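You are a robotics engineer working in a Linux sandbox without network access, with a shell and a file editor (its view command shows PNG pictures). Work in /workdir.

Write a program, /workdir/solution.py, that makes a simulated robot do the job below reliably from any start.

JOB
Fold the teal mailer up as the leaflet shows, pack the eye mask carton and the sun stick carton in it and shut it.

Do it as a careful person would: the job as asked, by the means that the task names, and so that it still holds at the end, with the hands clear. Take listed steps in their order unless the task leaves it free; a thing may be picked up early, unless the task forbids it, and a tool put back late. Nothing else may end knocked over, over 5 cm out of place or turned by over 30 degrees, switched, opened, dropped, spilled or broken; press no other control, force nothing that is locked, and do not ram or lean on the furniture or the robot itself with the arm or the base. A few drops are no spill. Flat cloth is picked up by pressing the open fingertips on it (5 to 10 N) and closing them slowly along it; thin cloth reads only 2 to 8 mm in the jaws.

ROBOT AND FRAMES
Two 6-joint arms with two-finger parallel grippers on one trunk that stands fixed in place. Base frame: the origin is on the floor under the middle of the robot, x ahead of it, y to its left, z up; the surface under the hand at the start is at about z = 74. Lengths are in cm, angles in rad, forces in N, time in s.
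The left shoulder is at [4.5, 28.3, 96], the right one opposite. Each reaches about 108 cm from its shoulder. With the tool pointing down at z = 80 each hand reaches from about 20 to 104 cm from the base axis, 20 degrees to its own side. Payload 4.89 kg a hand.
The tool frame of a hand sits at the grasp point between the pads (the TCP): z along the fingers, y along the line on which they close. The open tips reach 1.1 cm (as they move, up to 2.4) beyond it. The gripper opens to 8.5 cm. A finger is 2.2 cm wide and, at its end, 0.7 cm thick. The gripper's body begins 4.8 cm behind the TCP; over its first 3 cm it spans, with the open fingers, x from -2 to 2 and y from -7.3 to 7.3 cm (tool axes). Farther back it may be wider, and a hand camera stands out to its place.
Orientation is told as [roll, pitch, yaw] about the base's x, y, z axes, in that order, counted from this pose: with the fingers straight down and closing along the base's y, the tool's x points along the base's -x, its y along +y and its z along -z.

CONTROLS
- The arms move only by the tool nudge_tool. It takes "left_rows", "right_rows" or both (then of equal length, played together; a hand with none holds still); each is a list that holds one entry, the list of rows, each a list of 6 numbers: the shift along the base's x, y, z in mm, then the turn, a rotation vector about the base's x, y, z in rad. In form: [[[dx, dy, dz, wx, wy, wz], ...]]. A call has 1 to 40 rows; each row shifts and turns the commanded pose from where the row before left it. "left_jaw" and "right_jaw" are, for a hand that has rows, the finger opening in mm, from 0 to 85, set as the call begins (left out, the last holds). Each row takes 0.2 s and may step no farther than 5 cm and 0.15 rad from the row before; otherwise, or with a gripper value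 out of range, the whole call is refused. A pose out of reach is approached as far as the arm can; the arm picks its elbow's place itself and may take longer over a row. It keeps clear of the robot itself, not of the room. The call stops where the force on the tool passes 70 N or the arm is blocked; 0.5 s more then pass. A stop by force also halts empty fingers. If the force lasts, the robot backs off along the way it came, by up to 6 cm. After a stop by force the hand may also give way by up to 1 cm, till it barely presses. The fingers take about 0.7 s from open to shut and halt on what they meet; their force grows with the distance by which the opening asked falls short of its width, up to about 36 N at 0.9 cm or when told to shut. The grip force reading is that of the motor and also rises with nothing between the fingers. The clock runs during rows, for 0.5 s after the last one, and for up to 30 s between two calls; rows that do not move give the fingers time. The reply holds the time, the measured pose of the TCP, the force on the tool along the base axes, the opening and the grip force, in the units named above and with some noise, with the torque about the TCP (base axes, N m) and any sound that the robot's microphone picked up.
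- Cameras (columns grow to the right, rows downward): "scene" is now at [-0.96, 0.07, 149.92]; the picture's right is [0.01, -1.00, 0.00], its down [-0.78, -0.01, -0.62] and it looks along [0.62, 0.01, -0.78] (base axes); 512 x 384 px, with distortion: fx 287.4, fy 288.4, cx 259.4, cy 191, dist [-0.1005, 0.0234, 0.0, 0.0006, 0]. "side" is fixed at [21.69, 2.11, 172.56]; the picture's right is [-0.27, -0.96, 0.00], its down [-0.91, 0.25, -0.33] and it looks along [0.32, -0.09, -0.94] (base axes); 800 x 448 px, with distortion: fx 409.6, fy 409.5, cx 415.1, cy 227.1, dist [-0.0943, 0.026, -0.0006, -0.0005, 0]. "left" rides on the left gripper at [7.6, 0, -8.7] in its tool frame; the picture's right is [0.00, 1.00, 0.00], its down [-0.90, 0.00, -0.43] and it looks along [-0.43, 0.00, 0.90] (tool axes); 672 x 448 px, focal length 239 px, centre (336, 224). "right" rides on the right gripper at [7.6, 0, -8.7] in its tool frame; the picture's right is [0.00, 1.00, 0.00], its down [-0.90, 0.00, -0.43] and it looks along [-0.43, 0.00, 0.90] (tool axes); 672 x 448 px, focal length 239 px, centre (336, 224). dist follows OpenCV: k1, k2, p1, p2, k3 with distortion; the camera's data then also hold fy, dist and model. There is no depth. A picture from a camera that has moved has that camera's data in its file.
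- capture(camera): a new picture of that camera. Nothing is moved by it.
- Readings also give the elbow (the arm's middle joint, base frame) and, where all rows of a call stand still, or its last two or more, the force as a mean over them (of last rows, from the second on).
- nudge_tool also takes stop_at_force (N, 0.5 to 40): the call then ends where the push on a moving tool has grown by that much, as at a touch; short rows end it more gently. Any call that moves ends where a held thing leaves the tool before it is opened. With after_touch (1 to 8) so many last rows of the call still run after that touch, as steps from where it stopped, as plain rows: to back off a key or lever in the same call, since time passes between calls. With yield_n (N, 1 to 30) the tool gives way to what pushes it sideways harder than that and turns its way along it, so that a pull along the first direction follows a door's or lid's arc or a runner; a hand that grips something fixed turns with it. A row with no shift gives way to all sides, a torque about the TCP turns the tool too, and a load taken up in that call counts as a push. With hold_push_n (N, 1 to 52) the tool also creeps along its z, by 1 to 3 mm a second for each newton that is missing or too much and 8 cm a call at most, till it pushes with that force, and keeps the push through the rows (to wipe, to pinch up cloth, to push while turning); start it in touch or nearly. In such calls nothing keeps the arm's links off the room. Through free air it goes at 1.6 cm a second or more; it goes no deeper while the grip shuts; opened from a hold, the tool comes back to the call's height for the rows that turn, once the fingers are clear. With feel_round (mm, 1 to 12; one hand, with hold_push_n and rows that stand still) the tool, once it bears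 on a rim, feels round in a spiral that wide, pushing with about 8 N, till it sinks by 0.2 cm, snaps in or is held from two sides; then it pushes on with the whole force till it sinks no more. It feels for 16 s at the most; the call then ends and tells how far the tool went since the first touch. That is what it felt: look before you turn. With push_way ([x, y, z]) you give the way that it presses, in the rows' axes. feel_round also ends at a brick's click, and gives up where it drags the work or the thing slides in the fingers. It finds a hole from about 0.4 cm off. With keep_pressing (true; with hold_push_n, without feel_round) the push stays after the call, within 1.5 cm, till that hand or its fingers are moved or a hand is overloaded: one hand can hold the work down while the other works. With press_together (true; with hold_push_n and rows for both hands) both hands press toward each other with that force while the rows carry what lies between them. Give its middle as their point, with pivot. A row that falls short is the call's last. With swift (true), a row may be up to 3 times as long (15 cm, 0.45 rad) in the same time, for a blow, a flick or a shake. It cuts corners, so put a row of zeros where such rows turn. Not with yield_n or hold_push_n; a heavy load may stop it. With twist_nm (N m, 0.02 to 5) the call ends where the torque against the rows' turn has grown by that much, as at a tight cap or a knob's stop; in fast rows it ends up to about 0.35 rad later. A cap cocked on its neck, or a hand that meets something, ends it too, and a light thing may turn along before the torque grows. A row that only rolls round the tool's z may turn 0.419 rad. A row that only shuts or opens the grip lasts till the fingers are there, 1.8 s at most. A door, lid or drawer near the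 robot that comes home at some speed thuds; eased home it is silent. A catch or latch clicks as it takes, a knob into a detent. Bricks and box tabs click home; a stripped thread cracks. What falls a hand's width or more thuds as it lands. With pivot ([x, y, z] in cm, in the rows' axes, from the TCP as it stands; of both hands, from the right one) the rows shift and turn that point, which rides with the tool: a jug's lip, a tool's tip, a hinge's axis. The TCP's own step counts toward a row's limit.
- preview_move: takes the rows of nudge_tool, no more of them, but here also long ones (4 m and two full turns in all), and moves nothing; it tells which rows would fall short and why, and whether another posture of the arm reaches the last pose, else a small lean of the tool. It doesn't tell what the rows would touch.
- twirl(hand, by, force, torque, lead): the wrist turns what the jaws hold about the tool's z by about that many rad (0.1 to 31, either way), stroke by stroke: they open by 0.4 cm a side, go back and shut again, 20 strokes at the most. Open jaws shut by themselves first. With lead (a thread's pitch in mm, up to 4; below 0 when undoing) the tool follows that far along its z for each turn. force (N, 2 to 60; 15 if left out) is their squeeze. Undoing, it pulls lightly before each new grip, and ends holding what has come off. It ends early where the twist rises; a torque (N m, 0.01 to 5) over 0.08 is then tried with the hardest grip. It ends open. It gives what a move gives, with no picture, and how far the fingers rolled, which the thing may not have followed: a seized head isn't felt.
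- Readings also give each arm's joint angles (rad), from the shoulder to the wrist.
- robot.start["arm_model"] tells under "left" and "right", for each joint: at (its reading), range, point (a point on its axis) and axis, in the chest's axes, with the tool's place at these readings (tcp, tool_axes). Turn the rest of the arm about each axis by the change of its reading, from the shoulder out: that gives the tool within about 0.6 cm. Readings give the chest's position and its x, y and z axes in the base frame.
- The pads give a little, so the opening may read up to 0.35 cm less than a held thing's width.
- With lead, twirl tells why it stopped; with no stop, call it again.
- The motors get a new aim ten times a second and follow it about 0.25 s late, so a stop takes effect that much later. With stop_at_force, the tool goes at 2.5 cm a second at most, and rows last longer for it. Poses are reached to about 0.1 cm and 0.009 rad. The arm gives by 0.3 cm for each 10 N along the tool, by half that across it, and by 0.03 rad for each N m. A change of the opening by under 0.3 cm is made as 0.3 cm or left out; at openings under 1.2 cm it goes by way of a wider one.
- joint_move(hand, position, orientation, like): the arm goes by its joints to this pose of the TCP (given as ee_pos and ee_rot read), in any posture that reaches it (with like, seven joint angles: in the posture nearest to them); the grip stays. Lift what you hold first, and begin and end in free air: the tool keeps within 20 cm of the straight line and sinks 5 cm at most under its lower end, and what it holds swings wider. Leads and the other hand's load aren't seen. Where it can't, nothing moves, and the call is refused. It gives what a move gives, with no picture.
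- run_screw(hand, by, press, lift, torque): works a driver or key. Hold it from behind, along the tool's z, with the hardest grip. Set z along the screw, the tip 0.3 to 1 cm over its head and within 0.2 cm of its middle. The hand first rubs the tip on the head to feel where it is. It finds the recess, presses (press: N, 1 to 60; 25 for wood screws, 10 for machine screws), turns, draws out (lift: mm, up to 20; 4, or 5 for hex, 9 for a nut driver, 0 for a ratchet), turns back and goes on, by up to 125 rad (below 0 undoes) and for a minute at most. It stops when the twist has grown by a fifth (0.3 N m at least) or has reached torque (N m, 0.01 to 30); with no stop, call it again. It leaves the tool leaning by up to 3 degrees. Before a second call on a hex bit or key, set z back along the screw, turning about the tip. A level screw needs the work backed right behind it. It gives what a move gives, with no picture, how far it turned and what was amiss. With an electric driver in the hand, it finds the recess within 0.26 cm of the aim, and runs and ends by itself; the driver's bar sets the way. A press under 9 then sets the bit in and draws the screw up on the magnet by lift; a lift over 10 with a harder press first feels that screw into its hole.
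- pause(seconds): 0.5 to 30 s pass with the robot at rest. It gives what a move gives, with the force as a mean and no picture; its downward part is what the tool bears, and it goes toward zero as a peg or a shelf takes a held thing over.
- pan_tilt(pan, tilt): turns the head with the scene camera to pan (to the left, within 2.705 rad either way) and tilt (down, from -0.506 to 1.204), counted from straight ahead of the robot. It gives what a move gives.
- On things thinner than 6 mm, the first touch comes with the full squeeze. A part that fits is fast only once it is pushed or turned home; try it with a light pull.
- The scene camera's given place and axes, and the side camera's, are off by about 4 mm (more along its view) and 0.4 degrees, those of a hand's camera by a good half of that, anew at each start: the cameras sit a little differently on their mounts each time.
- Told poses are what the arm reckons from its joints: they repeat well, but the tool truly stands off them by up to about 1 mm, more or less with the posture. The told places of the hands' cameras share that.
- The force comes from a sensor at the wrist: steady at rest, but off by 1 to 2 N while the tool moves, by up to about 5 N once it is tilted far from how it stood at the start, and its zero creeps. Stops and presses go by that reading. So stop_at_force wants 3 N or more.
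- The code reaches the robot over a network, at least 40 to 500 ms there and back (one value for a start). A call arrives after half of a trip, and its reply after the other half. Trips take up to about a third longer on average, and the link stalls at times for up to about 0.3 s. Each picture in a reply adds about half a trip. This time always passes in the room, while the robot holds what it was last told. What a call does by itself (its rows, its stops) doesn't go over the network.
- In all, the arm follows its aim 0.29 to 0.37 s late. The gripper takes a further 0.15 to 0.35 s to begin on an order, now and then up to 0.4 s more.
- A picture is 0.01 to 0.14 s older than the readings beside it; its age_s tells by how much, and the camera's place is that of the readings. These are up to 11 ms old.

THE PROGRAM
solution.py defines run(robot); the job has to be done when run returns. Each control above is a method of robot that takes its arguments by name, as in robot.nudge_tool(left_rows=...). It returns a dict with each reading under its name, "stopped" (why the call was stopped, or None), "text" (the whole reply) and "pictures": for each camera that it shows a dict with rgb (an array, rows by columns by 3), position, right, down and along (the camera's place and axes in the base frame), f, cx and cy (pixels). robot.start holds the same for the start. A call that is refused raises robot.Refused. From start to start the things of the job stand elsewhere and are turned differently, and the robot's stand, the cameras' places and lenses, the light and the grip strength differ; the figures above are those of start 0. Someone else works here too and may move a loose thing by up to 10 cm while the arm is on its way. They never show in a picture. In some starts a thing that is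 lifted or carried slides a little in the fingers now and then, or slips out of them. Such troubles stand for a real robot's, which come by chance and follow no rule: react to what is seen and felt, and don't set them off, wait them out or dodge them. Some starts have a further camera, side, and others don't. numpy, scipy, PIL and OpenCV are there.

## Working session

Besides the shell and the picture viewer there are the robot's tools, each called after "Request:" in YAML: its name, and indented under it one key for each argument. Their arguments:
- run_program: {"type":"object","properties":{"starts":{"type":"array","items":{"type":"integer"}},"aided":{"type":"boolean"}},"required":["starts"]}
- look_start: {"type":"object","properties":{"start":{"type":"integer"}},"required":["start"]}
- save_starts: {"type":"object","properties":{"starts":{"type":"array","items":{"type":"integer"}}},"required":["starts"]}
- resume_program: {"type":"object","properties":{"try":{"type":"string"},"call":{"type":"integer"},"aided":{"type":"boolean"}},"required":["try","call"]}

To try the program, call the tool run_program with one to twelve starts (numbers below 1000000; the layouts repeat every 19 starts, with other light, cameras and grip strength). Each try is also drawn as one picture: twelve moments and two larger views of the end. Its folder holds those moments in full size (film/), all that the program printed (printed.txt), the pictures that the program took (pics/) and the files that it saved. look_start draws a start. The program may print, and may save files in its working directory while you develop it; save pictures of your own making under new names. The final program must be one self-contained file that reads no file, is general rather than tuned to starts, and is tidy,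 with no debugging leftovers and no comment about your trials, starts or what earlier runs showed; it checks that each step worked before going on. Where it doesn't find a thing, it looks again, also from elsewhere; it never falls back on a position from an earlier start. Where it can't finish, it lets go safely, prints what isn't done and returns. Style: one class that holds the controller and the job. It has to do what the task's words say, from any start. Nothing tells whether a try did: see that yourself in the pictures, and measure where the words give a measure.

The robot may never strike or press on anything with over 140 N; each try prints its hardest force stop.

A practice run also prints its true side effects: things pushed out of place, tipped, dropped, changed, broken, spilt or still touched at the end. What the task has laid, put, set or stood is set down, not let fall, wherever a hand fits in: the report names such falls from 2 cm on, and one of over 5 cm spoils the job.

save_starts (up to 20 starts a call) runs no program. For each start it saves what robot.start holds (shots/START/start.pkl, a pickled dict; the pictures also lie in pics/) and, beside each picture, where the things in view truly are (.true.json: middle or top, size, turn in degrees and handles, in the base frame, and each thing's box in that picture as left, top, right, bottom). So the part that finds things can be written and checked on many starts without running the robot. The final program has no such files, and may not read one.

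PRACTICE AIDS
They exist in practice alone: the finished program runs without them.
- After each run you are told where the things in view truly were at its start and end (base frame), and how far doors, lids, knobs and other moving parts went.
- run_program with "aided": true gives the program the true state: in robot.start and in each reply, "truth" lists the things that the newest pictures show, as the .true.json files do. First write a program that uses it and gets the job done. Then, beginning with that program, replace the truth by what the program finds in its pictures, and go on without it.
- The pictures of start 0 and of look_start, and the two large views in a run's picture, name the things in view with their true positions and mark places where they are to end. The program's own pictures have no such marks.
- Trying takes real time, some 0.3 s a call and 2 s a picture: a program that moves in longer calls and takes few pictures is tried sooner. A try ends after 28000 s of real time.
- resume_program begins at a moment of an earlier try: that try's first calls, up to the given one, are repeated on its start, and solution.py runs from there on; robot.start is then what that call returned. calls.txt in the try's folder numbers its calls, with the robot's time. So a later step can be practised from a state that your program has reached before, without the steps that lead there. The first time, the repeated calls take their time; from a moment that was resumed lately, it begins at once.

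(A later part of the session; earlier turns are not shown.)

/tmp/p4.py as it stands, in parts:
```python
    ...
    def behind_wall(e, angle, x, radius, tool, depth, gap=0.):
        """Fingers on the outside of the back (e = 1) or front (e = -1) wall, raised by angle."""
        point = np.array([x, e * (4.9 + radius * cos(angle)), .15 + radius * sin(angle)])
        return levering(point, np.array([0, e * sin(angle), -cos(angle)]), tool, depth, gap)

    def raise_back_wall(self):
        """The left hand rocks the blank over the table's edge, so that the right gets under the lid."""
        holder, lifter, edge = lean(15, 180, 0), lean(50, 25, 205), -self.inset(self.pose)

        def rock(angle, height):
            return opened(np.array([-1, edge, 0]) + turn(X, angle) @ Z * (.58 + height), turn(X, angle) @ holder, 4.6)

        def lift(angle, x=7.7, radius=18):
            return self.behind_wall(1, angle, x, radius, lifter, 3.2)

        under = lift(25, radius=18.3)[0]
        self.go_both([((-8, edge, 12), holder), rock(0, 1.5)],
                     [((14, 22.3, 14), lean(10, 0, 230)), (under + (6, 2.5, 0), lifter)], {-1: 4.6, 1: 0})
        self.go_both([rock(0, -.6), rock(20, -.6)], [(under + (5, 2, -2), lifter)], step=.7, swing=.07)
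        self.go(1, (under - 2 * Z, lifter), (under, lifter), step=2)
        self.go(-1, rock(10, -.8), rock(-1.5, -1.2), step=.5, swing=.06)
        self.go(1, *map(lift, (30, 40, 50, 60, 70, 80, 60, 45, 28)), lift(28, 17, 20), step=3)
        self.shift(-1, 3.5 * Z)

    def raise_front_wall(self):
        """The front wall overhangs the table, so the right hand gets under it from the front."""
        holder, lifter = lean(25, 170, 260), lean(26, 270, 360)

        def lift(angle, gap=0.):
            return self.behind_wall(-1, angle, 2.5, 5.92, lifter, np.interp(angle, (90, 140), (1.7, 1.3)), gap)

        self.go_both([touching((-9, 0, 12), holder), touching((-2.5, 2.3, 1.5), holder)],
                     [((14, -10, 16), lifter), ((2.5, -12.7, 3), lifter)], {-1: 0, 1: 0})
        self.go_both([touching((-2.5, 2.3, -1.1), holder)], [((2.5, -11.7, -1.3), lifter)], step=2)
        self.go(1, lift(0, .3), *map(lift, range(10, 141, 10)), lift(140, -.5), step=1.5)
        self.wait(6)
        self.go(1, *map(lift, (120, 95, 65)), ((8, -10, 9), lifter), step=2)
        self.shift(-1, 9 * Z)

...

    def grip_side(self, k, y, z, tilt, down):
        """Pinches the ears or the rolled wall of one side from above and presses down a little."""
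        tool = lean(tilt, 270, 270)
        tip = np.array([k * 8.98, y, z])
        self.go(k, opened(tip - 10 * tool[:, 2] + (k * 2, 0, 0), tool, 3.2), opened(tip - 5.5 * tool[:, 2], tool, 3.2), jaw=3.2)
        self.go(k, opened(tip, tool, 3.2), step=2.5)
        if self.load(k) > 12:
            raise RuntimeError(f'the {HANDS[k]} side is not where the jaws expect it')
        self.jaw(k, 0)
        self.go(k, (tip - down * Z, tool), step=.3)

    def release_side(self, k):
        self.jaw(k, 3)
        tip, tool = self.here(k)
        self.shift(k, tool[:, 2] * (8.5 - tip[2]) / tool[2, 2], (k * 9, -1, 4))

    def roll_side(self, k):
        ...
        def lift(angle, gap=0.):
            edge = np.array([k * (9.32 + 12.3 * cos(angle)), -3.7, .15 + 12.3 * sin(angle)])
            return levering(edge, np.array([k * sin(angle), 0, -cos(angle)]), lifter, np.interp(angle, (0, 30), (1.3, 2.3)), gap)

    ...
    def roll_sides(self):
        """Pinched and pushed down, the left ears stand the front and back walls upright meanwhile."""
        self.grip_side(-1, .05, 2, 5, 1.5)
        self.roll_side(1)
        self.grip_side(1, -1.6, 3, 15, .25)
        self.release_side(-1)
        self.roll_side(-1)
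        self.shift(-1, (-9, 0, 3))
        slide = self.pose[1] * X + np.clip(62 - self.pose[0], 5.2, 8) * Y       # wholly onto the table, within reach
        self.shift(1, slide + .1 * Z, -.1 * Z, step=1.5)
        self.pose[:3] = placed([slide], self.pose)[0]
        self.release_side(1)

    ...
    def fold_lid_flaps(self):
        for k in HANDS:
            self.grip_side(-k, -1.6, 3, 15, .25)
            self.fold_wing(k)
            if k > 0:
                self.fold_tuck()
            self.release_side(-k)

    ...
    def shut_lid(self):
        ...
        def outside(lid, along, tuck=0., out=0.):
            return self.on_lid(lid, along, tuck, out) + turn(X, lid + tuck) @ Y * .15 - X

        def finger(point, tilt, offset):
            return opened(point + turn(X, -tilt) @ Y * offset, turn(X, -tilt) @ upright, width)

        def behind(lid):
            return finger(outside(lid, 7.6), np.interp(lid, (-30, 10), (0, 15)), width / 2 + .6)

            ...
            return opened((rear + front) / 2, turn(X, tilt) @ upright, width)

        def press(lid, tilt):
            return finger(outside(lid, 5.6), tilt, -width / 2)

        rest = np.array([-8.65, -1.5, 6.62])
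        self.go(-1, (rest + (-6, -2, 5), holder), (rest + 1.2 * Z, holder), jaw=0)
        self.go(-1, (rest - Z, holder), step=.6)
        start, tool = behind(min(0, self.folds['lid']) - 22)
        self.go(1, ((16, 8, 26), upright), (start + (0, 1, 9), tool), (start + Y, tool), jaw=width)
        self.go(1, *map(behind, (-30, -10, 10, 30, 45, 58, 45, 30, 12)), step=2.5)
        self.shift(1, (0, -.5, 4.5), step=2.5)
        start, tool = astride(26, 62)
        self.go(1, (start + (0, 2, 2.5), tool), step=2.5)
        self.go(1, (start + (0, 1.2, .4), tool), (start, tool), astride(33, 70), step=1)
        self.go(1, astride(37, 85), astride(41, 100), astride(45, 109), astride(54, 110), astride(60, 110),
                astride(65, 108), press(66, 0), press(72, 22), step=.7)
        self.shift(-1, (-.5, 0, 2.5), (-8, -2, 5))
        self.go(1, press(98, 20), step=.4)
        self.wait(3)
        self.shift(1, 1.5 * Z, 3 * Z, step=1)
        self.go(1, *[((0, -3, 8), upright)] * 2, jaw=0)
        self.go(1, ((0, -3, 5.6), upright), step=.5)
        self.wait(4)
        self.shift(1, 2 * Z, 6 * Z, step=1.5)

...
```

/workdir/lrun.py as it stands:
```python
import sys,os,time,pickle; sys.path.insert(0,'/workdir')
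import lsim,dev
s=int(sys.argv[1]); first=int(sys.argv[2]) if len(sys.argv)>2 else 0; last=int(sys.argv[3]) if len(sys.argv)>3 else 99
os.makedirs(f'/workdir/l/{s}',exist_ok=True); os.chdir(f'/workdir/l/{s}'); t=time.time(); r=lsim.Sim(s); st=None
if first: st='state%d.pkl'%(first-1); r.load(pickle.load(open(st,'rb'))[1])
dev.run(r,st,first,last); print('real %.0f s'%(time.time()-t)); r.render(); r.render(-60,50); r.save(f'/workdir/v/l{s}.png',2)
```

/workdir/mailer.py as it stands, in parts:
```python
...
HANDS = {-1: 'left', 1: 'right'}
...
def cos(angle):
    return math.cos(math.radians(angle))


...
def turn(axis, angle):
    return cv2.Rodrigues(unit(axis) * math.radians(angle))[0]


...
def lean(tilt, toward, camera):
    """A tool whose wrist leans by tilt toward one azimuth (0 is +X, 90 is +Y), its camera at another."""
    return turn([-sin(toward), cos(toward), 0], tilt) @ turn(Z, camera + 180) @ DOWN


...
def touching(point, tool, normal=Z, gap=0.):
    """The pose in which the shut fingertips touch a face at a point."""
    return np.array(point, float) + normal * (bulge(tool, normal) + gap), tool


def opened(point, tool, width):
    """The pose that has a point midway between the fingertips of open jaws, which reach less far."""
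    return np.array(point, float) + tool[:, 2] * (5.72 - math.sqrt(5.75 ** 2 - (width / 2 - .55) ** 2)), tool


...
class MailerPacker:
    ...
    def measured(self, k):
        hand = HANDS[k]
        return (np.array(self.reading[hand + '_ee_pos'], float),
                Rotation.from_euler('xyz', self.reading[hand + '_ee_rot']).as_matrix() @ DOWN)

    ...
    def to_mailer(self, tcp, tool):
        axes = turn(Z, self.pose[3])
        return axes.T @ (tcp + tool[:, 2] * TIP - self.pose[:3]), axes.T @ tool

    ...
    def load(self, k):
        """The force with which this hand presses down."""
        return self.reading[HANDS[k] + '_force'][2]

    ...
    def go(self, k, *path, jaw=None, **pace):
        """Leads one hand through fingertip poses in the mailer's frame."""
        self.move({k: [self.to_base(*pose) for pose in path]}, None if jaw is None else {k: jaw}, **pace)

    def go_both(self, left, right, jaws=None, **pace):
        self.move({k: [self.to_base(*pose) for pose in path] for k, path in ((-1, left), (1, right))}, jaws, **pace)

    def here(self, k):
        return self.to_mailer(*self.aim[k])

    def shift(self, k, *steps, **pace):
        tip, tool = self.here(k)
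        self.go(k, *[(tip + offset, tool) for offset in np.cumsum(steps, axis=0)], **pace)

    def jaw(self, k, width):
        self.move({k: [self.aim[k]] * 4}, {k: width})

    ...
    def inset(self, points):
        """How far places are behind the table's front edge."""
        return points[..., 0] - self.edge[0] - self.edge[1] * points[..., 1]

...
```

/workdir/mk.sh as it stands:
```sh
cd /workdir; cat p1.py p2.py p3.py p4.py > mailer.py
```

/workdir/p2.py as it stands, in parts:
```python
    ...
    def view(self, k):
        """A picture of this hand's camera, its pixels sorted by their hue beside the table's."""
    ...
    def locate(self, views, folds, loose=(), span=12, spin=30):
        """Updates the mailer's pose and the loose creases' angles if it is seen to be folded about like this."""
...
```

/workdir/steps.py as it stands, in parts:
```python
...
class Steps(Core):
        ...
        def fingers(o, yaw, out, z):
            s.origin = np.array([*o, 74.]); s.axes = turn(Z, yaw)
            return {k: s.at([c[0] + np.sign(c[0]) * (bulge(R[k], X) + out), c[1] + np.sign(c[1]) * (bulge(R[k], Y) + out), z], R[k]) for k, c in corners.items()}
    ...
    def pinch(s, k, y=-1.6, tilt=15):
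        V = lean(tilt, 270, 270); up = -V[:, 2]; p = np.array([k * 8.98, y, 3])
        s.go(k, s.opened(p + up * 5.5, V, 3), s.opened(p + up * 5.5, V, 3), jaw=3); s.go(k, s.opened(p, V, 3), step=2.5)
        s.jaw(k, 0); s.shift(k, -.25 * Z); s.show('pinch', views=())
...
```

```bash
cd /workdir; for d in $(ls -d runs/* | tail -3); do echo == $d; cat $d/log.txt | cut -c1-150; head -32 $d/trace.txt; done
```

```text
== runs/035_start19
[42 t299] == 5 roll the side walls in Fmax 19 9
Stopped: the right wall did not click home. Not done: roll the side walls in
1 t222 L768 l(-8.9 -0.3 7.5)F(0 0 1)w3.2 | box 0.2 -0.1 0 t0 F=72 B=75 LFe=83 LBe=85 RFe=87 RBe=84
2 t224 L769 l(-8.9 0.1 2.0)F(0 0 1)w3.2 | box 0.2 -0.1 0 t0 
3 t226 L772 l(-8.9 0.2 2.0)F(0 0 0)w0.3 | box 0.3 0.0 1 t0 LBe=88
4 t228 L773 l(-8.9 0.4 1.3)F(-3 3 18)w0.3 | box 0.3 0.2 2 t0 F=82 B=82
5 t232 L796 l(-8.9 0.4 1.2)F(-3 1 17)w0.3 r(24.4 -3.8 -1.7)F(-0 -0 -1)w0.0 | box 0.3 0.3 3 t0 LFe=81
6 t236 L797 l(-8.9 0.3 1.1)F(-4 2 16)w0.3 r(15.5 -3.8 8.3)F(-0 0 -2)w0.0 | box 0.4 0.4 4 t0 F=84 B=84 LBe=86
7 t239 L798 l(-8.9 0.3 1.1)F(-4 1 15)w0.3 r(14.0 -0.4 9.5)F(-0 -0 -2)w0.0 | box 0.4 0.5 4 t0 
8 t241 L799 l(-8.9 0.3 1.1)F(-4 2 15)w0.3 r(12.4 -0.4 9.2)F(-0 0 -2)w4.0 | box 0.4 0.5 4 t0 LFe=79
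9 t243 L800 l(-8.9 0.3 1.1)F(-4 2 14)w0.3 r(8.2 -0.3 5.4)F(0 -0 -1)w4.0 | box 0.5 0.5 4 t0 
10 t245 L802 l(-8.9 0.3 1.1)F(-4 2 14)w0.3 r(8.3 -0.4 1.9)F(0 0 -0)w4.0 | box 0.5 0.6 5 t0 
11 t247 L804 l(-8.9 0.3 1.1)F(-4 1 14)w0.3 r(8.1 -0.4 2.0)F(0 1 0)w2.6 | box 0.5 0.6 5 t0 RFe=101
12 t249 L804 l(-8.9 0.3 1.1)F(-4 1 14)w0.3 r(8.7 -0.4 2.1)F(0 0 -0)w1.6 | box 0.5 0.6 5 t0 
13 t250 L804 l(-8.9 0.3 1.1)F(-3 1 14)w0.3 r(9.2 -0.4 2.1)F(1 -0 -0)w0.8 | box 0.5 0.5 5 t0 RFe=98
14 t252 L805 l(-8.9 0.3 1.0)F(-5 1 14)w0.3 r(9.1 -0.4 1.6)F(2 0 5)w0.8 | box 0.5 0.5 5 t0 
15 t255 L806 l(-8.9 0.3 1.0)F(-3 1 14)w0.3 r(9.2 -0.4 1.6)F(-0 -0 0)w3.0 | box 0.5 0.6 5 t0 RFe=87
16 t256 L807 l(-8.9 0.3 1.0)F(-3 1 14)w0.3 r(9.1 -0.9 8.2)F(0 0 -0)w3.0 | box 0.5 0.6 5 t0 LBe=84
17 t258 L808 l(-8.9 0.3 1.0)F(-2 0 13)w0.3 r(9.1 -0.9 7.4)F(-0 1 0)w0.0 | box 0.5 0.6 5 t0 LFe=78
18 t259 L809 l(-8.9 0.3 1.0)F(-2 1 14)w0.3 r(9.0 -0.9 6.0)F(-0 0 -0)w0.0 | box 0.5 0.6 5 t0 
19 t260 L810 l(-8.9 0.3 1.0)F(-3 0 14)w0.3 r(9.1 -0.9 8.7)F(0 -0 -1)w0.0 | box 0.5 0.6 5 t0 
20 t262 L813 l(-8.9 0.3 1.0)F(-2 0 12)w0.3 r(8.3 -0.4 8.0)F(1 0 0)w4.0 | box 0.6 0.7 6 t0 
21 t264 L802 l(-8.9 0.3 1.0)F(-3 0 14)w0.3 r(8.2 -0.4 2.0)F(-1 -1 -0)w4.0 | box 0.6 0.7 6 t0 B=86
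22 t266 L804 l(-8.9 0.3 1.0)F(-3 0 13)w0.3 r(8.2 -0.4 2.0)F(0 0 -1)w2.6 | box 0.6 0.7 6 t0 RFe=107
23 t268 L804 l(-8.9 0.2 1.0)F(-3 0 13)w0.3 r(8.6 -0.4 2.1)F(1 0 0)w1.6 | box 0.6 0.7 6 t0 
24 t269 L804 l(-8.9 0.2 1.0)F(-3 1 13)w0.3 r(9.2 -0.5 2.2)F(4 -1 3)w0.9 | box 0.6 0.7 6 t0 RFe=100
25 t271 L805 l(-8.9 0.2 1.0)F(-3 1 12)w0.3 r(9.2 -0.4 1.7)F(4 1 8)w0.9 | box 0.6 0.7 6 t0 
26 t274 L806 l(-8.9 0.2 1.0)F(-2 0 12)w0.3 r(9.3 -0.5 1.7)F(1 0 -0)w3.0 | box 0.6 0.7 6 t0 RFe=87
27 t275 L807 l(-8.9 0.2 1.0)F(-3 0 13)w0.3 r(9.1 -0.9 8.2)F(0 0 -0)w3.0 | box 0.6 0.7 6 t0 
28 t276 L808 l(-8.9 0.2 1.0)F(-2 0 12)w0.3 r(9.1 -1.0 7.4)F(0 0 0)w0.0 | box 0.6 0.7 6 t0 
29 t278 L809 l(-8.9 0.2 1.0)F(-2 -1 13)w0.3 r(9.1 -0.9 5.8)F(-0 -0 0)w0.0 | box 0.6 0.7 6 t0 
30 t278 L810 l(-8.9 0.2 1.0)F(-2 -0 12)w0.3 r(9.1 -0.9 8.7)F(1 -0 -1)w0.0 | box 0.6 0.7 6 t0 
31 t280 L813 l(-8.9 0.2 0.9)F(-2 -1 10)w0.3 r(8.3 -0.4 8.0)F(0 -0 -0)w4.0 | box 0.6 0.7 6 t0 LFe=76
32 t282 L802 l(-8.9 0.2 0.8)F(-1 -1 9)w0.3 r(8.2 -0.4 2.0)F(-0 -0 1)w4.0 | box 0.6 0.8 6 t0 
== runs/036_start28
   call 27 STOP stopped in row 2 (right hand): the held thing left the tool; the commanded pose is now the measured one
[43 t288] == 5 roll the side walls in Fmax 26 28
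Stopped: the right wall did not click home. Not done: roll the side walls in
1 t202 L768 l(-9.0 -0.4 7.5)F(-0 0 0)w3.2 | box -0.1 0.0 -0 t0 F=73 B=74 LFe=87 LBe=84 RFe=85 RBe=85
2 t204 L769 l(-9.0 0.1 2.0)F(0 0 0)w3.2 | box -0.1 0.0 -0 t0 
3 t206 L772 l(-9.0 0.1 2.0)F(-0 -0 0)w0.3 | box 0.1 -0.0 1 t0 LBe=87
4 t208 L773 l(-8.9 0.1 1.8)F(-2 -5 26)w0.3 | box 0.2 0.1 -0 t0 F=76 B=76
5 t212 L796 l(-9.0 0.2 1.6)F(-1 -2 22)w0.3 r(24.4 -3.9 -1.8)F(1 -0 3)w0.0 | box 0.3 0.1 1 t0 F=78 B=78
6 t216 L797 l(-8.9 0.2 1.6)F(-0 -1 21)w0.3 r(15.4 -3.8 8.3)F(2 -0 2)w0.0 | box 0.2 0.1 -0 t1 Ro=55 Rt=8 Ri=6
7 t219 L798 l(-8.9 0.2 1.6)F(-1 -1 21)w0.3 r(13.9 -0.4 9.5)F(2 -0 1)w0.0 | box 0.2 0.1 1 t0 Ro=66 Rt=5 Ri=5
8 t221 L799 l(-8.9 0.2 1.6)F(-1 -1 21)w0.3 r(12.2 -0.2 9.1)F(2 1 2)w4.0 | box 0.3 0.1 1 t0 Ro=84 RFe=88 RBe=88
9 t224 L800 l(-9.0 0.2 1.6)F(-0 -1 20)w0.3 r(8.1 -0.3 5.4)F(3 -0 4)w4.0 | box 0.3 0.1 1 t0 Ro=91 Rt=65 Ri=33 RFe=94 RBe=94
10 t226 L802 l(-9.0 0.2 1.6)F(-1 -1 21)w0.3 r(8.1 -0.4 1.9)F(-0 1 2)w4.0 | box 0.3 0.1 1 t0 Ro=89 Rt=75 Ri=73 RFe=90 RBe=91
11 t228 L804 l(-8.9 0.2 1.6)F(-1 -1 20)w0.3 r(8.3 -0.3 1.9)F(5 0 -0)w2.7 | box 0.2 0.1 1 t0 Rt=73 Ri=84 RFe=93 RBe=93
12 t230 L804 l(-8.9 0.2 1.6)F(-1 -2 20)w0.3 r(8.8 -0.4 2.0)F(6 0 0)w1.6 | box 0.2 0.1 1 t0 Rt=71 Ri=99
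13 t232 L804 l(-9.0 0.2 1.6)F(-1 -1 20)w0.3 r(9.1 -0.3 2.0)F(4 1 -0)w0.9 | box 0.2 0.1 1 t0 LFe=88 Rt=68 Ri=112 RFe=90 RBe=90
14 t233 L805 l(-9.0 0.2 1.6)F(-0 -0 19)w0.3 r(9.1 -0.3 1.9)F(5 -3 14)w0.9 | box 0.2 0.1 1 t0 
15 t236 L806 l(-8.9 0.2 1.5)F(-1 -1 20)w0.3 r(9.1 -0.3 1.9)F(-0 1 0)w3.0 | box 0.2 0.1 1 t0 Rt=62 Ri=103
16 t237 L807 l(-8.9 0.2 1.5)F(-1 -0 19)w0.3 r(9.0 -0.8 8.1)F(1 -0 -1)w3.0 | box 0.2 0.1 1 t0 Ro=51 Rt=40 Ri=63 RFe=85 RBe=85
17 t239 L808 l(-9.0 0.2 1.5)F(-1 0 19)w0.3 r(9.2 -0.9 7.5)F(6 -2 6)w1.2 | box 0.2 0.1 1 t0 Ro=44 Rt=54 Ri=49
18 t240 L809 l(-9.0 0.2 1.5)F(-1 0 19)w0.3 r(9.3 -0.9 6.1)F(8 -2 6)w1.3 | box 0.2 0.1 1 t0 Ro=35 Rt=73 Ri=47
19 t242 L810 l(-9.0 0.2 1.5)F(-1 0 19)w0.3 r(9.1 -0.9 8.6)F(3 -1 3)w0.8 | box 0.2 0.1 -0 t0 Ro=48 Rt=46 Ri=45
20 t243 L813 l(-9.0 0.2 1.5)F(-0 0 19)w0.3 r(8.2 -0.4 7.9)F(1 0 -0)w4.0 | box 0.2 0.1 -0 t0 Rt=40 Ri=55
21 t246 L802 l(-9.0 0.2 1.2)F(0 2 13)w0.3 r(8.1 -0.2 2.8)F(0 1 20)w4.7 | box 0.2 0.1 -0 t0 F=83 Ro=57 Rt=49 Ri=70 RFe=126 RBe=128
22 t248 L804 l(-9.0 0.2 1.2)F(0 1 13)w0.3 r(8.1 -0.2 2.8)F(2 2 17)w4.7 | box 0.2 0.1 1 t0 
23 t250 L804 l(-9.0 0.2 1.2)F(1 2 13)w0.3 r(8.6 -0.2 2.7)F(4 -0 17)w3.8 | box 0.2 0.1 -0 t0 Ro=46 Rt=61 Ri=60 RFe=95 RBe=97
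24 t252 L804 l(-9.0 0.2 1.2)F(-0 1 13)w0.3 r(9.0 -0.2 2.7)F(2 3 14)w3.5 | box 0.2 0.1 -0 t0 Ro=40 Rt=58 Ri=64 RFe=81 RBe=82
25 t254 L805 l(-9.0 0.2 1.2)F(0 2 12)w0.3 r(9.2 -0.2 2.5)F(6 -3 27)w3.5 | box 0.1 0.1 -0 t0 Ro=38 Rt=62 Ri=59 RFe=78 RBe=79
26 t261 L806 l(-9.0 0.2 1.2)F(0 1 13)w0.3 r(9.2 -0.2 2.6)F(1 0 1)w3.5 | box 0.1 0.1 -0 t0 LBe=89 Rt=54 Ri=67
27 t262 L807 r(9.0 -0.9 8.2)F(1 -0 -0)w3.4 | box 0.0 -0.0 -0 t0 Ro=44 Rt=35 Ri=55 STOP
28 t264 L807 l(-8.9 0.2 1.2)F(-0 -4 17)w0.3 r(8.9 -0.8 8.0)F(-0 -1 0)w3.0 | box 0.0 -0.0 -0 t0 LFe=90 Ro=32 Rt=36 Ri=61
29 t265 L808 l(-8.9 0.2 1.2)F(0 -3 15)w0.3 r(9.0 -0.8 7.2)F(0 1 0)w0.0 | box 0.0 -0.0 -0 t0 Rt=41 Ri=68
30 t266 L809 l(-8.9 0.2 1.2)F(1 -2 16)w0.3 r(9.0 -0.8 5.5)F(0 1 1)w0.0 | box 0.0 -0.0 -0 t0 Ro=24 Rt=47 Ri=82
31 t268 L810 l(-8.9 0.2 1.2)F(-0 -1 15)w0.3 r(9.0 -0.8 8.4)F(2 0 -1)w0.0 | box 0.0 -0.0 -0 t0 Ro=39 Rt=39 Ri=63
32 t269 L813 l(-8.9 0.2 1.2)F(0 -2 15)w0.3 r(8.3 -0.3 7.8)F(1 -0 0)w4.0 | box 0.1 0.1 1 t0 Ro=30 Rt=37 Ri=61
== runs/037_start35
   call 5 STOP stopped in row 5 (left hand): the held thing left the tool; the commanded pose is now the measured one
[10 t107] locate 1 mis 0.00 (53.0 -1.0 74.03 -86.7) err 0.03 -0.25 0.3 B=12/0
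   call 16 STOP stopped in row 1 (left hand): the held thing left the tool; the commanded pose is now the measured one
[20 t131] locate 1 mis 0.01 (52.9 -1.0 74.03 -86.8) err 0.04 -0.20 0.2 B=27/13
[20 t131] == 1 raise the back wall Fmax 24 3
The mailer is folded, packed and shut.
1 t88 L693 l(-1.0 -1.5 1.8)F(-0 -1 0)w4.6 r(12.1 23.6 4.9)F(-2 1 1)w0.0 | box -0.3 -0.0 -0 t0 
2 t91 L695 l(-1.0 -1.5 0.2)F(-2 -4 9)w4.8 r(11.0 23.0 2.9)F(-2 1 1)w0.0 | box -0.3 -0.1 -0 t20 
3 t94 L696 l(-1.0 -1.5 0.2)F(-2 -4 9)w4.8 r(6.2 21.2 4.8)F(-1 1 0)w0.0 | box -0.3 -0.1 -0 t20 
4 t97 L697 l(-0.9 -1.1 0.1)F(1 5 18)w5.0 | box -0.3 -0.1 -0 t5 B=12 lid=8
5 t99 L698 l(-1.0 -1.5 -0.4)F(-1 -3 3)w5.0 r(5.9 17.4 10.0)F(-2 2 -0)w0.0 | box -0.5 -1.3 3 t24 B=7 lid=6 STOP
6 t102 L698 l(-0.9 -1.3 -0.6)F(-3 -5 10)w5.1 r(15.2 22.5 6.5)F(-2 0 0)w0.0 | box -0.5 -1.3 3 t21 B=0 lid=22
7 t103 L699 l(-0.9 -1.3 2.6)F(-0 -2 -1)w4.6 | box -0.5 -1.2 3 t0 lid=19
8 t107 L426 l(-17.0 3.6 27.5)F(0 -0 -1)w0.0 r(17.0 3.5 27.6)F(0 0 0)w0.0 | box -0.5 -1.2 3 t0 
11 t113 L693 l(-1.0 -0.0 1.8)F(-1 -1 -0)w4.5 r(12.0 23.9 4.9)F(-1 1 1)w0.0 | box -0.2 -0.0 -0 t0 
12 t116 L695 l(-1.0 -0.0 0.3)F(-3 -6 13)w4.7 r(11.0 23.4 2.9)F(-1 1 1)w0.0 | box -0.3 -0.1 -0 t21 
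13 t117 L696 l(-1.0 -0.0 0.3)F(-3 -6 13)w4.7 r(6.0 21.4 4.8)F(-2 1 0)w0.0 | box -0.3 -0.1 -0 t21 
14 t119 L697 l(-1.0 0.2 0.2)F(-2 -1 24)w5.0 | box -0.2 -0.0 -0 t1 B=5 lid=27
15 t124 L698 l(-0.9 0.3 0.2)F(-0 1 24)w4.9 r(15.3 22.5 6.5)F(-2 1 0)w0.0 | box -0.3 -0.1 -0 t1 B=13 lid=23
16 t125 L699 l(-1.0 -0.1 2.5)F(-1 -1 -1)w5.0 | box -0.3 -0.1 -0 t0  STOP
17 t127 L699 l(-0.9 -0.1 2.7)F(-0 -1 -1)w4.6 r(15.3 22.5 6.5)F(-1 1 0)w0.0 | box -0.3 -0.1 -0 t0 
18 t131 L426 l(-16.7 4.6 27.6)F(1 0 -1)w0.0 r(17.2 2.6 27.6)F(0 1 0)w0.0 | box -0.3 -0.1 -0 t0 
```

```bash
cd /workdir
ls runs/034_start{24,27,31}/film; sed -n 219,237p runs/034_start27/calls.txt | tr '\n' ';'; python - <<'E'
import pickle,glob,numpy as np
np.set_printoptions(precision=2,suppress=True)
for s in (24,27,31,34,36):
  for f in sorted(glob.glob(f'/workdir/runs/034_start{s}/look*.pkl'))[-4:]:
    d=pickle.load(open(f,'rb')); p,A=d['truth']; print(s,d['call'],p,(d['pose']-p)[[0,1,3]],{k:round(v) for k,v in A.items() if k in('lid','tuck','left wing','right wing','front','back')})
E
```

```text
runs/034_start24/film:
00_0s.png
01_25s.png
02_55s.png
03_80s.png
04_108s.png
05_139s.png
06_177s.png
07_226s.png
08_284s.png
09_359s.png
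10_449s.png
11_552s.png

runs/034_start27/film:
00_0s.png
01_27s.png
02_51s.png
03_88s.png
04_115s.png
05_155s.png
06_199s.png
07_254s.png
08_317s.png
09_418s.png
10_524s.png
11_626s.png

runs/034_start31/film:
00_0s.png
01_27s.png
02_52s.png
03_78s.png
04_100s.png
05_135s.png
06_182s.png
07_233s.png
08_295s.png
09_371s.png
10_467s.png
11_567s.png
219 522.1 s nudge_tool;220 523.9 s nudge_tool;221 528.9 s nudge_tool;222 532.5 s nudge_tool;223 533.8 s nudge_tool;224 535.2 s nudge_tool;225 537.5 s nudge_tool;226 542.5 s nudge_tool;227 544.2 s nudge_tool;228 546.5 s nudge_tool;229 550.3 s pause;230 552.3 s nudge_tool;231 554.7 s nudge_tool;232 556.6 s nudge_tool;233 561.4 s pause;234 563.5 s nudge_tool;235 567.3 s nudge_tool;236 567.5 s capture;237 567.9 s capture;24 196 [ 62.5  -0.2  74.  -88. ] [ 0.19 -0.09  0.  ] {'front': 90, 'back': 89, 'lid': -28, 'tuck': 49, 'left wing': 96, 'right wing': 98}
24 215 [ 63.5  -0.3  74.  -88. ] [ 0.09 -0.11  0.41] {'front': 91, 'back': 91, 'lid': 53, 'tuck': 42, 'left wing': 96, 'right wing': 98}
24 234 [ 64.7  -0.5  74.  -88. ] [-1.11  0.09  0.41] {'front': 91, 'back': 91, 'lid': 53, 'tuck': 42, 'left wing': 96, 'right wing': 98}
24 234 [ 64.7  -0.5  74.  -88. ] [ 0.05 -0.13  0.43] {'front': 91, 'back': 91, 'lid': 53, 'tuck': 42, 'left wing': 96, 'right wing': 98}
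27 218 [ 53.5  -0.4  74.  -89. ] [ 0.15 -0.26  0.53] {'front': 89, 'back': 89, 'lid': -28, 'tuck': 48, 'left wing': 99, 'right wing': 98}
27 237 [ 54.6  -0.6  74.  -89. ] [ 0.12 -0.14  0.45] {'front': 91, 'back': 91, 'lid': 53, 'tuck': 42, 'left wing': 99, 'right wing': 97}
27 256 [ 55.7  -0.9  74.  -89. ] [-0.98  0.16  0.45] {'front': 91, 'back': 91, 'lid': 53, 'tuck': 42, 'left wing': 99, 'right wing': 97}
27 256 [ 55.7  -0.9  74.  -89. ] [ 0.09 -0.17 -0.17] {'front': 91, 'back': 91, 'lid': 53, 'tuck': 42, 'left wing': 99, 'right wing': 97}
31 197 [ 62.2  -0.1  74.  -88. ] [ 0.22  0.03 -0.58] {'front': 90, 'back': 89, 'lid': -27, 'tuck': 48, 'left wing': 97, 'right wing': 99}
31 216 [ 63.7  -0.3  74.  -88. ] [ 0.14 -0.   -0.45] {'front': 91, 'back': 91, 'lid': 53, 'tuck': 44, 'left wing': 97, 'right wing': 99}
31 235 [ 65.3  -0.8  74.  -89. ] [-1.46  0.5   0.55] {'front': 91, 'back': 91, 'lid': 53, 'tuck': 44, 'left wing': 97, 'right wing': 99}
31 235 [ 65.3  -0.8  74.  -89. ] [0.07 0.1  0.14] {'front': 91, 'back': 91, 'lid': 53, 'tuck': 44, 'left wing': 97, 'right wing': 99}
34 162 [ 62.2  -0.1  74.  -89. ] [ 0.29 -0.04  0.1 ] {'front': 90, 'back': 89, 'lid': -28, 'tuck': 48, 'left wing': 99, 'right wing': 97}
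34 174 [ 62.6  -0.1  74.  -89. ] [ 0.24 -0.   -0.15] {'front': 90, 'back': 89, 'lid': -28, 'tuck': 48, 'left wing': 99, 'right wing': 97}
34 186 [ 62.6  -0.1  74.  -89. ] [ 0.23 -0.01  0.14] {'front': 90, 'back': 89, 'lid': -28, 'tuck': 48, 'left wing': 99, 'right wing': 97}
34 205 [ 62.6   0.   74.  -89. ] [ 0.12 -0.09  0.04] {'front': 89, 'back': 91, 'lid': 92, 'tuck': 88, 'left wing': 99, 'right wing': 97}
36 195 [ 62.8  -0.1  74.  -90. ] [ 0.27 -0.03  0.56] {'front': 89, 'back': 89, 'lid': -28, 'tuck': 49, 'left wing': 97, 'right wing': 98}
36 204 [ 62.8  -0.1  74.  -90. ] [ 0.24 -0.01  0.45] {'front': 89, 'back': 89, 'lid': -28, 'tuck': 49, 'left wing': 97, 'right wing': 98}
36 219 [ 62.8  -0.1  74.  -90. ] [0.3  0.01 0.31] {'front': 89, 'back': 89, 'lid': -28, 'tuck': 49, 'left wing': 97, 'right wing': 98}
36 239 [ 62.5   0.1  74.  -90. ] [0.15 0.04 0.56] {'front': 89, 'back': 91, 'lid': 92, 'tuck': 88, 'left wing': 97, 'right wing': 98}
```

```bash
cd /workdir; (time python lrun.py 8 > v/l8.txt) 2>&1 | grep real; tail -3 v/l8.txt; tail -22 l/8/trace.txt
```

```text
real	2m12.879s
##  F=85 tuck=83 lid=95 B=88 |  | 
The mailer is folded, packed and shut.
real 132 s
199 t368 L912 r(-0.0 -0.3 7.9)F(0 -0 -1)w3.0 | box 0.1 0.1 -0 t0 Lw=101 Rw=102
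200 t370 L912 r(-0.0 -0.3 2.9)F(0 -0 -1)w3.0 | box 0.1 0.1 -0 t0 
201 t371 L914 r(-0.0 -0.3 2.9)F(-0 -0 -0)w3.3 | box 0.1 0.1 -0 t0 
202 t373 L915 r(17.0 -3.3 7.9)F(-0 -0 -0)w3.3 | box 0.1 0.1 -0 t0 
203 t376 L426 l(-17.1 3.2 27.6)F(0 0 -0)w0.0 r(16.9 4.0 27.6)F(0 -0 -0)w0.0 | box 0.1 0.1 -0 t0 
206 t378 L948 l(-8.6 -1.5 7.8)F(-0 -0 -0)w0.0 | box 0.1 0.1 -0 t0 
207 t380 L949 l(-8.7 -1.5 6.5)F(-1 -0 21)w0.0 | box 0.1 0.1 -0 t0 
208 t384 L951 l(-8.7 -1.5 6.4)F(-1 -0 21)w0.0 r(-1.0 14.9 10.2)F(0 0 -0)w4.2 | box 0.1 0.1 -0 t0 lid=-26
209 t387 L952 l(-8.7 -1.5 6.4)F(-1 -0 21)w0.0 r(-1.0 6.1 12.7)F(-0 -0 -0)w4.2 | box 0.1 0.1 -0 t0 B=91 lid=24
210 t388 L953 l(-8.7 -1.5 6.4)F(-1 -0 21)w0.0 r(-1.0 5.6 17.2)F(-0 0 -0)w4.2 | box 0.1 0.1 -0 t0 
211 t389 L955 l(-8.7 -1.5 6.4)F(-2 -0 21)w0.0 r(-1.0 1.5 16.4)F(-0 0 -0)w4.2 | box 0.1 0.1 -0 t0 
212 t391 L956 l(-8.7 -1.5 6.4)F(-2 -0 21)w0.0 r(-1.0 -1.3 12.9)F(-0 -1 1)w4.2 | box 0.1 0.1 -0 t0 lid=36 tuck=61
213 t395 L957 l(-8.8 -1.5 6.4)F(-2 0 21)w0.0 r(-1.0 -2.3 8.7)F(0 1 3)w4.2 | box 0.1 0.1 -0 t0 B=87 lid=75 tuck=95
214 t397 L959 l(-17.1 -3.5 13.1)F(0 0 -0)w0.0 r(-1.0 -2.3 8.7)F(0 1 3)w4.2 | box 0.1 0.1 -0 t0 
215 t399 L960 r(-1.0 -2.6 6.7)F(0 1 19)w4.2 | box 0.1 0.1 -0 t0 lid=96 tuck=83
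216 t402 L961 r(-1.0 -2.6 6.7)F(0 0 19)w4.2 | box 0.1 0.1 -0 t0 
217 t403 L962 r(-1.0 -2.7 10.5)F(-0 -0 -0)w4.2 | box 0.1 0.1 -0 t0 
218 t404 L963 r(-0.0 -3.0 8.0)F(0 -0 -0)w0.0 | box 0.1 0.1 -0 t0 
219 t406 L964 r(0.0 -3.0 5.8)F(-0 0 5)w0.0 | box 0.1 0.1 -0 t0 
220 t410 L965 r(0.0 -3.0 5.8)F(-0 -0 5)w0.0 | box 0.1 0.1 -0 t0 
221 t412 L966 r(0.0 -3.0 13.6)F(-0 -0 -0)w0.0 | box 0.1 0.1 -0 t0 
222 t415 L426 l(-17.1 3.2 27.6)F(-0 -0 -0)w0.0 r(16.9 4.0 27.6)F(-0 -0 -0)w0.0 | box 0.1 0.1 -0 t0 
```

```bash
cd /workdir; python - <<'E'
s=open('p4.py').read()
a=s.index("    def raise_back_wall(self):"); b=s.index("    def raise_front_wall(self):")
s=s[:a]+'''    def raise_back_wall(self):
        """The left hand rocks the blank over the table's edge, so that the right gets under the lid."""
        holder, lifter, edge = lean(15, 215, 270), lean(50, 25, 205), -self.inset(self.pose)

        def rock(angle, gap=0.):
            axes = turn(X, angle)
            return touching(edge * Y + axes @ (-1, -4.2, .3), holder, axes @ Z, gap)

        def lift(angle, x=7.7, radius=18):
            return self.behind_wall(1, angle, x, radius, lifter, 3.2)

        under = lift(25, radius=18.3)[0] - 2.6 * Z
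        self.go_both([((-8, -5, 12), holder), rock(0, 1.2)],
                     [((14, 22.3, 14), lean(10, 0, 230)), (under + (6, 2.5, 2.6), lifter)], {-1: 0, 1: 0})
        self.go_both([rock(0), rock(10), rock(20)], [(under + (5, 2, 0), lifter)], step=.5)
        self.go(1, (under, lifter), step=2)
        self.go(-1, rock(10), rock(0, 2), touching((-2.5, 2, 2.5), holder), step=.8)
        self.go(-1, touching((-2.5, 2, -.9), holder), step=.6)
        self.go(1, *map(lift, (25, 32, 40, 50, 60, 70, 80, 60, 45, 28)), lift(28, 17, 20), step=3)
        self.shift(-1, 4 * Z)

'''+s[b:]
a=s.index("    def grip_side(self"); b=s.index("    def release_side(self")
s=s[:a]+'''    def pinch(self, k, tip, tool, way_in=()):
        """Comes down astride a wall or an ear and shuts the jaws on it."""
        self.go(k, *way_in, opened(tip - 5.5 * tool[:, 2], tool, 3.2), jaw=3.2)
        self.go(k, opened(tip, tool, 3.2), step=2.5)
        if self.load(k) > 12:
            raise RuntimeError(f'the {HANDS[k]} side is not where the jaws expect it')
        self.jaw(k, 0)

    def grip_side(self, k):
        """Holds the box down by a rolled wall."""
        tool = lean(15, 270, 270)
        self.pinch(k, np.array([k * 8.98, -1.6, 3]), tool, [((k * 11, -4.2, 12.5), tool)])
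        self.shift(k, -.25 * Z)

    def stand_walls_up(self):
        """Holds the front and back walls upright by their left ears, pinched together and pushed down."""
        def ear(e, angle):
            axes = turn(X, e * (angle - 90))
            return (-8.98, e * 4.9, .15) + axes @ (0, -e * 2.9, 1.7), axes @ lean(9 + 9 * e, 270, 270)

        tool = lean(5, 270, 270)
        self.go(-1, ((-11, -2, 13), tool), jaw=3.2)
        for e, wall in ((-1, 'front'), (1, 'back')):        # one by one first, till their tips nearly meet
            self.pinch(-1, *ear(e, self.folds[wall] - 1))
            self.go(-1, ear(e, 90), step=.3, swing=.05)
            self.jaw(-1, 3.2)
        for _ in range(3):
            self.pinch(-1, np.array([-8.98, .1, 1.6]), tool)
            for _ in range(4):
                height = self.to_mailer(*self.measured(-1))[0][2]
                if height < .75 or self.load(-1) > 36:
                    break
                self.shift(-1, max(-.9, .55 - height) * Z, step=.3)
            self.shift(-1, (self.to_mailer(*self.measured(-1))[0][2] - .3 - self.here(-1)[0][2]) * Z)
            seen = self.locate([self.view(1)], {**self.folds, 'front': 88, 'back': 88}, ['front', 'back'], 0, 0)
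            if seen and min(self.folds['front'], self.folds['back']) > 85:
                return
            self.jaw(-1, 3.2)
        raise RuntimeError('the front and back walls could not be held upright')

'''+s[b:]
s=s.replace('''        """Pinched and pushed down, the left ears stand the front and back walls upright meanwhile."""
        self.grip_side(-1, .05, 2, 5, 1.5)
''','''        self.stand_walls_up()
''').replace("self.grip_side(1, -1.6, 3, 15, .25)","self.grip_side(1)").replace("self.grip_side(-k, -1.6, 3, 15, .25)","self.grip_side(-k)")
s=s.replace("(9.32 + 12.3 * cos(angle)), -3.7,","(9.32 + 12.3 * cos(angle)), -3.5,")
a=s.index("        def behind(lid):"); b=s.index("        def press(lid, tilt):")
s=s[:a]+'''        def steer(lid, tuck, tilt=0):
            """The front fingertip bears on the flap, with its outer edge at first and then with its inner."""
            point = outside(lid, 9.45, tuck, np.interp(tuck, (75, 105), (3.7, 3.2)))
            return finger(point, -tilt, width / 2 + np.interp(lid + tuck, (70, 110), (.7, 0)))

'''+s[b:]
a=s.index("        start, tool = behind("); b=s.index("        self.shift(-1, (-.5, 0, 2.5), (-8, -2, 5))")
s=s[:a]+'''        start, tool = steer(self.folds['lid'] - 10, 45)
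        self.go(1, ((16, 8, 28), upright), (start + (0, 1, 7), tool), (start + Y, tool), jaw=width)
        self.go(1, steer(-25, 50), steer(-10, 57), steer(5, 62), steer(20, 68), steer(32, 74), step=1.5)
        self.go(1, steer(39, 84), steer(43, 98, 2), steer(46, 109, 7), steer(54, 110, 15), steer(60, 110, 21),
                steer(65, 108, 25), press(66, 0), press(72, 22), step=.7)
'''+s[b:]
open('p4.py','w').write(s)
E
sh mk.sh; python lrun.py 8 1 2 | tail -4; cat l/8/trace.txt;  python lrun.py 8 5 6 | tail -5; head -24 l/8/trace.txt; python lrun.py 8 9 10 | tail -4; cat l/8/trace.txt
```

```text
[20 t94] == 1 raise the back wall Fmax 29 0
##   |  | 
Stopped: the fold does not look as it should. Not done: raise the back wall
real 7 s
1 t57 L694 l(-1.0 -6.0 1.8)F(-0 0 -0)w0.0 r(12.0 23.9 4.8)F(0 -0 -0)w0.0 | box 0.1 0.0 0 t0 
2 t59 L696 l(-1.0 -5.9 -0.8)F(0 -0 1)w0.0 r(11.0 23.4 2.2)F(0 0 -0)w0.0 | box 0.1 -0.1 0 t17 
3 t60 L697 r(6.0 21.4 2.2)F(0 0 -0)w0.0 | box 0.1 -0.1 0 t17 
4 t64 L698 l(-2.5 2.0 2.8)F(0 -0 -0)w0.0 | box -0.2 -1.4 8 t0 
5 t66 L699 l(-2.5 2.0 0.5)F(-0 0 29)w0.0 | box -0.2 -1.4 8 t0 
6 t70 L700 l(-2.5 2.0 0.5)F(-0 0 29)w0.0 r(15.2 22.5 6.5)F(-0 -0 -0)w0.0 | box -0.2 -1.4 8 t0 
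7 t71 L701 l(-2.5 2.0 3.4)F(0 0 -0)w0.0 | box -0.2 -1.4 8 t0 
8 t74 L426 l(-17.0 3.7 27.6)F(0 -0 -0)w0.0 r(17.0 3.5 27.6)F(-0 0 -0)w0.0 | box -0.2 -1.4 8 t0 
11 t77 L694 l(-1.0 -4.6 1.8)F(-0 -0 -0)w0.0 r(12.0 23.9 4.8)F(0 -0 -0)w0.0 | box 0.1 -0.0 -0 t0 
12 t80 L696 l(-1.0 -4.6 -0.8)F(0 -0 1)w0.0 r(11.0 23.4 2.2)F(0 0 -0)w0.0 | box 0.1 -0.1 -0 t17 
13 t81 L697 r(6.0 21.4 2.2)F(0 0 -0)w0.0 | box 0.1 -0.1 -0 t17 
14 t84 L698 l(-2.5 2.0 2.8)F(0 -0 -0)w0.0 | box -0.1 -1.2 8 t0 
15 t86 L699 l(-2.5 2.0 0.5)F(-0 0 29)w0.0 | box -0.1 -1.2 8 t0 
16 t90 L700 l(-2.5 2.0 0.5)F(-0 0 29)w0.0 r(15.2 22.5 6.5)F(-0 -0 -0)w0.0 | box -0.1 -1.2 8 t0 
17 t91 L701 l(-2.5 2.0 3.4)F(0 0 -0)w0.0 | box -0.1 -1.2 8 t0 
18 t94 L426 l(-16.4 5.9 27.6)F(0 -0 -0)w0.0 r(17.3 1.3 27.6)F(-0 0 -0)w0.0 | box -0.1 -1.2 8 t0 
21 t95 L1000 l(-15.1 9.1 27.6)F(0 0 -0)w1.0 | box 0.1 -0.1 0 t0 
22 t97 L1002 l(-15.1 9.1 29.6)F(-0 -0 -0)w1.0 | box 0.1 -0.1 0 t0 
23 t98 L1000 r(17.7 0.1 27.6)F(0 -0 -0)w1.0 | box 0.1 -0.1 0 t0 
24 t100 L1002 r(17.7 0.1 29.6)F(-0 -0 -0)w1.0 | box 0.1 -0.1 0 t0 
[18 t202] locate 1 mis 0.00 (44.7 0.0 73.99 -91.4) err -0.04 0.03 0.1 B=92/93 F=91/93
[56 t258] == 5 roll the side walls in Fmax 14 18
##  F=91 B=83 | Lw~l.box:0.8 l.box~lid:0.9 | 
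Stopped: the right wall did not click home. Not done: roll the side walls in
real 32 s
1 t183 L787 l(-11.0 -2.0 13.0)F(-0 0 -0)w3.2 | box 0.1 -0.0 -0 t0 
2 t184 L768 l(-9.0 -4.2 7.8)F(-0 0 -0)w3.2 | box 0.1 -0.0 -0 t0 
3 t185 L769 l(-9.0 -2.6 2.5)F(-0 -0 -0)w3.2 | box 0.1 -0.0 -0 t0 
4 t186 L772 l(-9.0 -2.6 2.5)F(0 -0 -0)w0.3 | box 0.0 0.0 -0 t0 B=78 LFe=90
5 t188 L790 l(-9.0 -2.0 1.9)F(-0 -0 0)w0.3 | box -0.1 0.5 2 t0 F=90 B=79 LFe=92
6 t190 L791 l(-9.0 -2.0 1.8)F(-0 -0 -0)w3.2 | box -0.2 0.5 2 t0 F=87
7 t190 L768 l(-9.0 2.5 8.0)F(0 -0 -0)w3.2 | box -0.2 0.5 2 t0 
8 t192 L769 l(-9.0 2.6 2.5)F(0 -0 -0)w3.2 | box -0.2 0.6 1 t0 
9 t193 L772 l(-9.0 2.6 2.5)F(0 0 0)w0.3 | box 0.2 0.6 2 t0 
10 t195 L790 l(-9.0 2.0 1.8)F(-0 -0 -0)w0.3 | box -0.0 0.3 -0 t2 F=86 B=93 LBe=90
11 t196 L791 l(-9.0 2.0 1.8)F(-0 -0 -0)w3.2 | box -0.0 0.3 -0 t0 B=84
12 t197 L768 l(-9.0 -0.4 7.0)F(0 0 -0)w3.2 | box -0.0 0.3 -0 t0 
13 t198 L769 l(-9.0 0.1 1.5)F(-0 -0 -0)w3.2 | box -0.0 0.3 -0 t0 
14 t199 L772 l(-9.0 0.1 1.5)F(-0 -0 -0)w0.3 | box 0.0 0.3 -0 t0 LFe=90 RFe=89
15 t201 L798 l(-9.0 0.1 1.1)F(-1 -0 13)w0.3 | box -0.0 0.3 -0 t0 F=89 B=88
16 t202 L798 l(-9.0 0.1 0.6)F(-0 -1 14)w0.3 | box -0.0 0.3 0 t0 F=93 B=93 lid=-2
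17 t202 L799 l(-9.0 0.1 0.6)F(-0 -1 7)w0.3 | box -0.0 0.3 0 t0 
19 t206 L827 l(-8.9 -0.2 0.5)F(-0 -1 6)w0.3 r(24.3 -3.5 -1.8)F(0 -0 -0)w0.0 | box 0.0 0.0 -0 t0 
20 t209 L828 l(-9.0 -0.2 0.5)F(-1 -0 5)w0.3 r(15.5 -3.5 8.2)F(1 -0 -1)w0.0 | box 0.0 0.0 -0 t0 Ro=55 Rt=6 Ri=5
21 t213 L829 l(-9.0 -0.1 0.5)F(-1 -0 5)w0.3 r(14.0 -0.3 9.4)F(2 -0 -0)w0.0 | box -0.0 0.1 -0 t0 Ro=64
22 t214 L830 l(-9.0 -0.2 0.4)F(-2 -0 4)w0.3 r(12.3 -0.2 9.0)F(1 -0 -0)w4.0 | box -0.2 0.3 1 t0 B=80 lid=0 LFe=92 LBe=92 Ro=82 Rw=8
23 t217 L831 l(-9.0 -0.2 0.4)F(-2 -1 4)w0.3 r(8.3 -0.2 5.8)F(3 -0 14)w4.1 | box -0.2 0.3 1 t0 Ro=90 Rt=67 Ri=26 RBe=94
24 t218 L833 l(-9.0 -0.2 0.5)F(-0 -1 5)w0.3 r(8.1 -0.3 1.8)F(-1 -0 1)w4.0 | box -0.1 0.3 2 t0 Rt=65 Ri=88 RBe=91
25 t220 L835 l(-9.0 -0.2 0.4)F(-0 -1 4)w0.3 r(8.1 -0.3 1.9)F(0 -0 0)w2.6 | box -0.1 0.3 1 t0 Rt=63 Ri=97
[16 t412] == 9 shut the lid Fmax 21 19
##  F=85 tuck=87 lid=92 B=91 |  | 
The mailer is folded, packed and shut.
real 9 s
1 t378 L973 l(-8.6 -1.5 7.8)F(-0 -0 -0)w0.0 | box 0.1 0.1 -0 t0 
2 t380 L974 l(-8.7 -1.5 6.5)F(-1 -0 21)w0.0 | box 0.1 0.1 -0 t0 
3 t384 L976 l(-8.7 -1.5 6.4)F(-1 -0 21)w0.0 r(-1.0 15.1 16.5)F(0 -0 -0)w4.2 | box 0.1 0.1 -0 t0 
4 t388 L977 l(-8.7 -1.5 6.4)F(-1 -0 21)w0.0 r(-1.0 -1.5 13.1)F(-0 0 1)w4.2 | box 0.1 0.1 -0 t0 B=91 lid=31 tuck=75
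5 t392 L978 l(-8.7 -1.5 6.4)F(-2 0 21)w0.0 r(-1.0 -2.3 8.7)F(0 1 4)w4.2 | box 0.1 0.1 0 t0 lid=71 tuck=100
6 t394 L980 l(-17.1 -3.5 13.1)F(0 0 -0)w0.0 r(-1.0 -2.3 8.7)F(0 1 3)w4.2 | box 0.1 0.1 0 t0 
7 t395 L981 r(-1.0 -2.6 6.7)F(0 1 19)w4.2 | box 0.1 0.1 0 t0 lid=92 tuck=87
8 t398 L982 r(-1.0 -2.6 6.7)F(0 0 19)w4.2 | box 0.1 0.1 0 t0 
9 t400 L983 r(-1.0 -2.7 10.5)F(-0 -0 -0)w4.2 | box 0.1 0.1 0 t0 
10 t401 L984 r(-0.0 -3.0 8.0)F(0 -0 -0)w0.0 | box 0.1 0.1 0 t0 
11 t403 L985 r(0.0 -3.0 5.8)F(0 0 5)w0.0 | box 0.1 0.1 0 t0 
12 t407 L986 r(0.0 -3.0 5.8)F(0 -0 5)w0.0 | box 0.1 0.1 0 t0 
13 t408 L987 r(0.0 -3.0 13.6)F(-0 -0 -0)w0.0 | box 0.1 0.1 0 t0 
14 t412 L426 l(-17.1 3.2 27.6)F(-0 -0 -0)w0.0 r(16.9 4.0 27.6)F(-0 -0 -0)w0.0 | box 0.1 0.1 0 t0 
```

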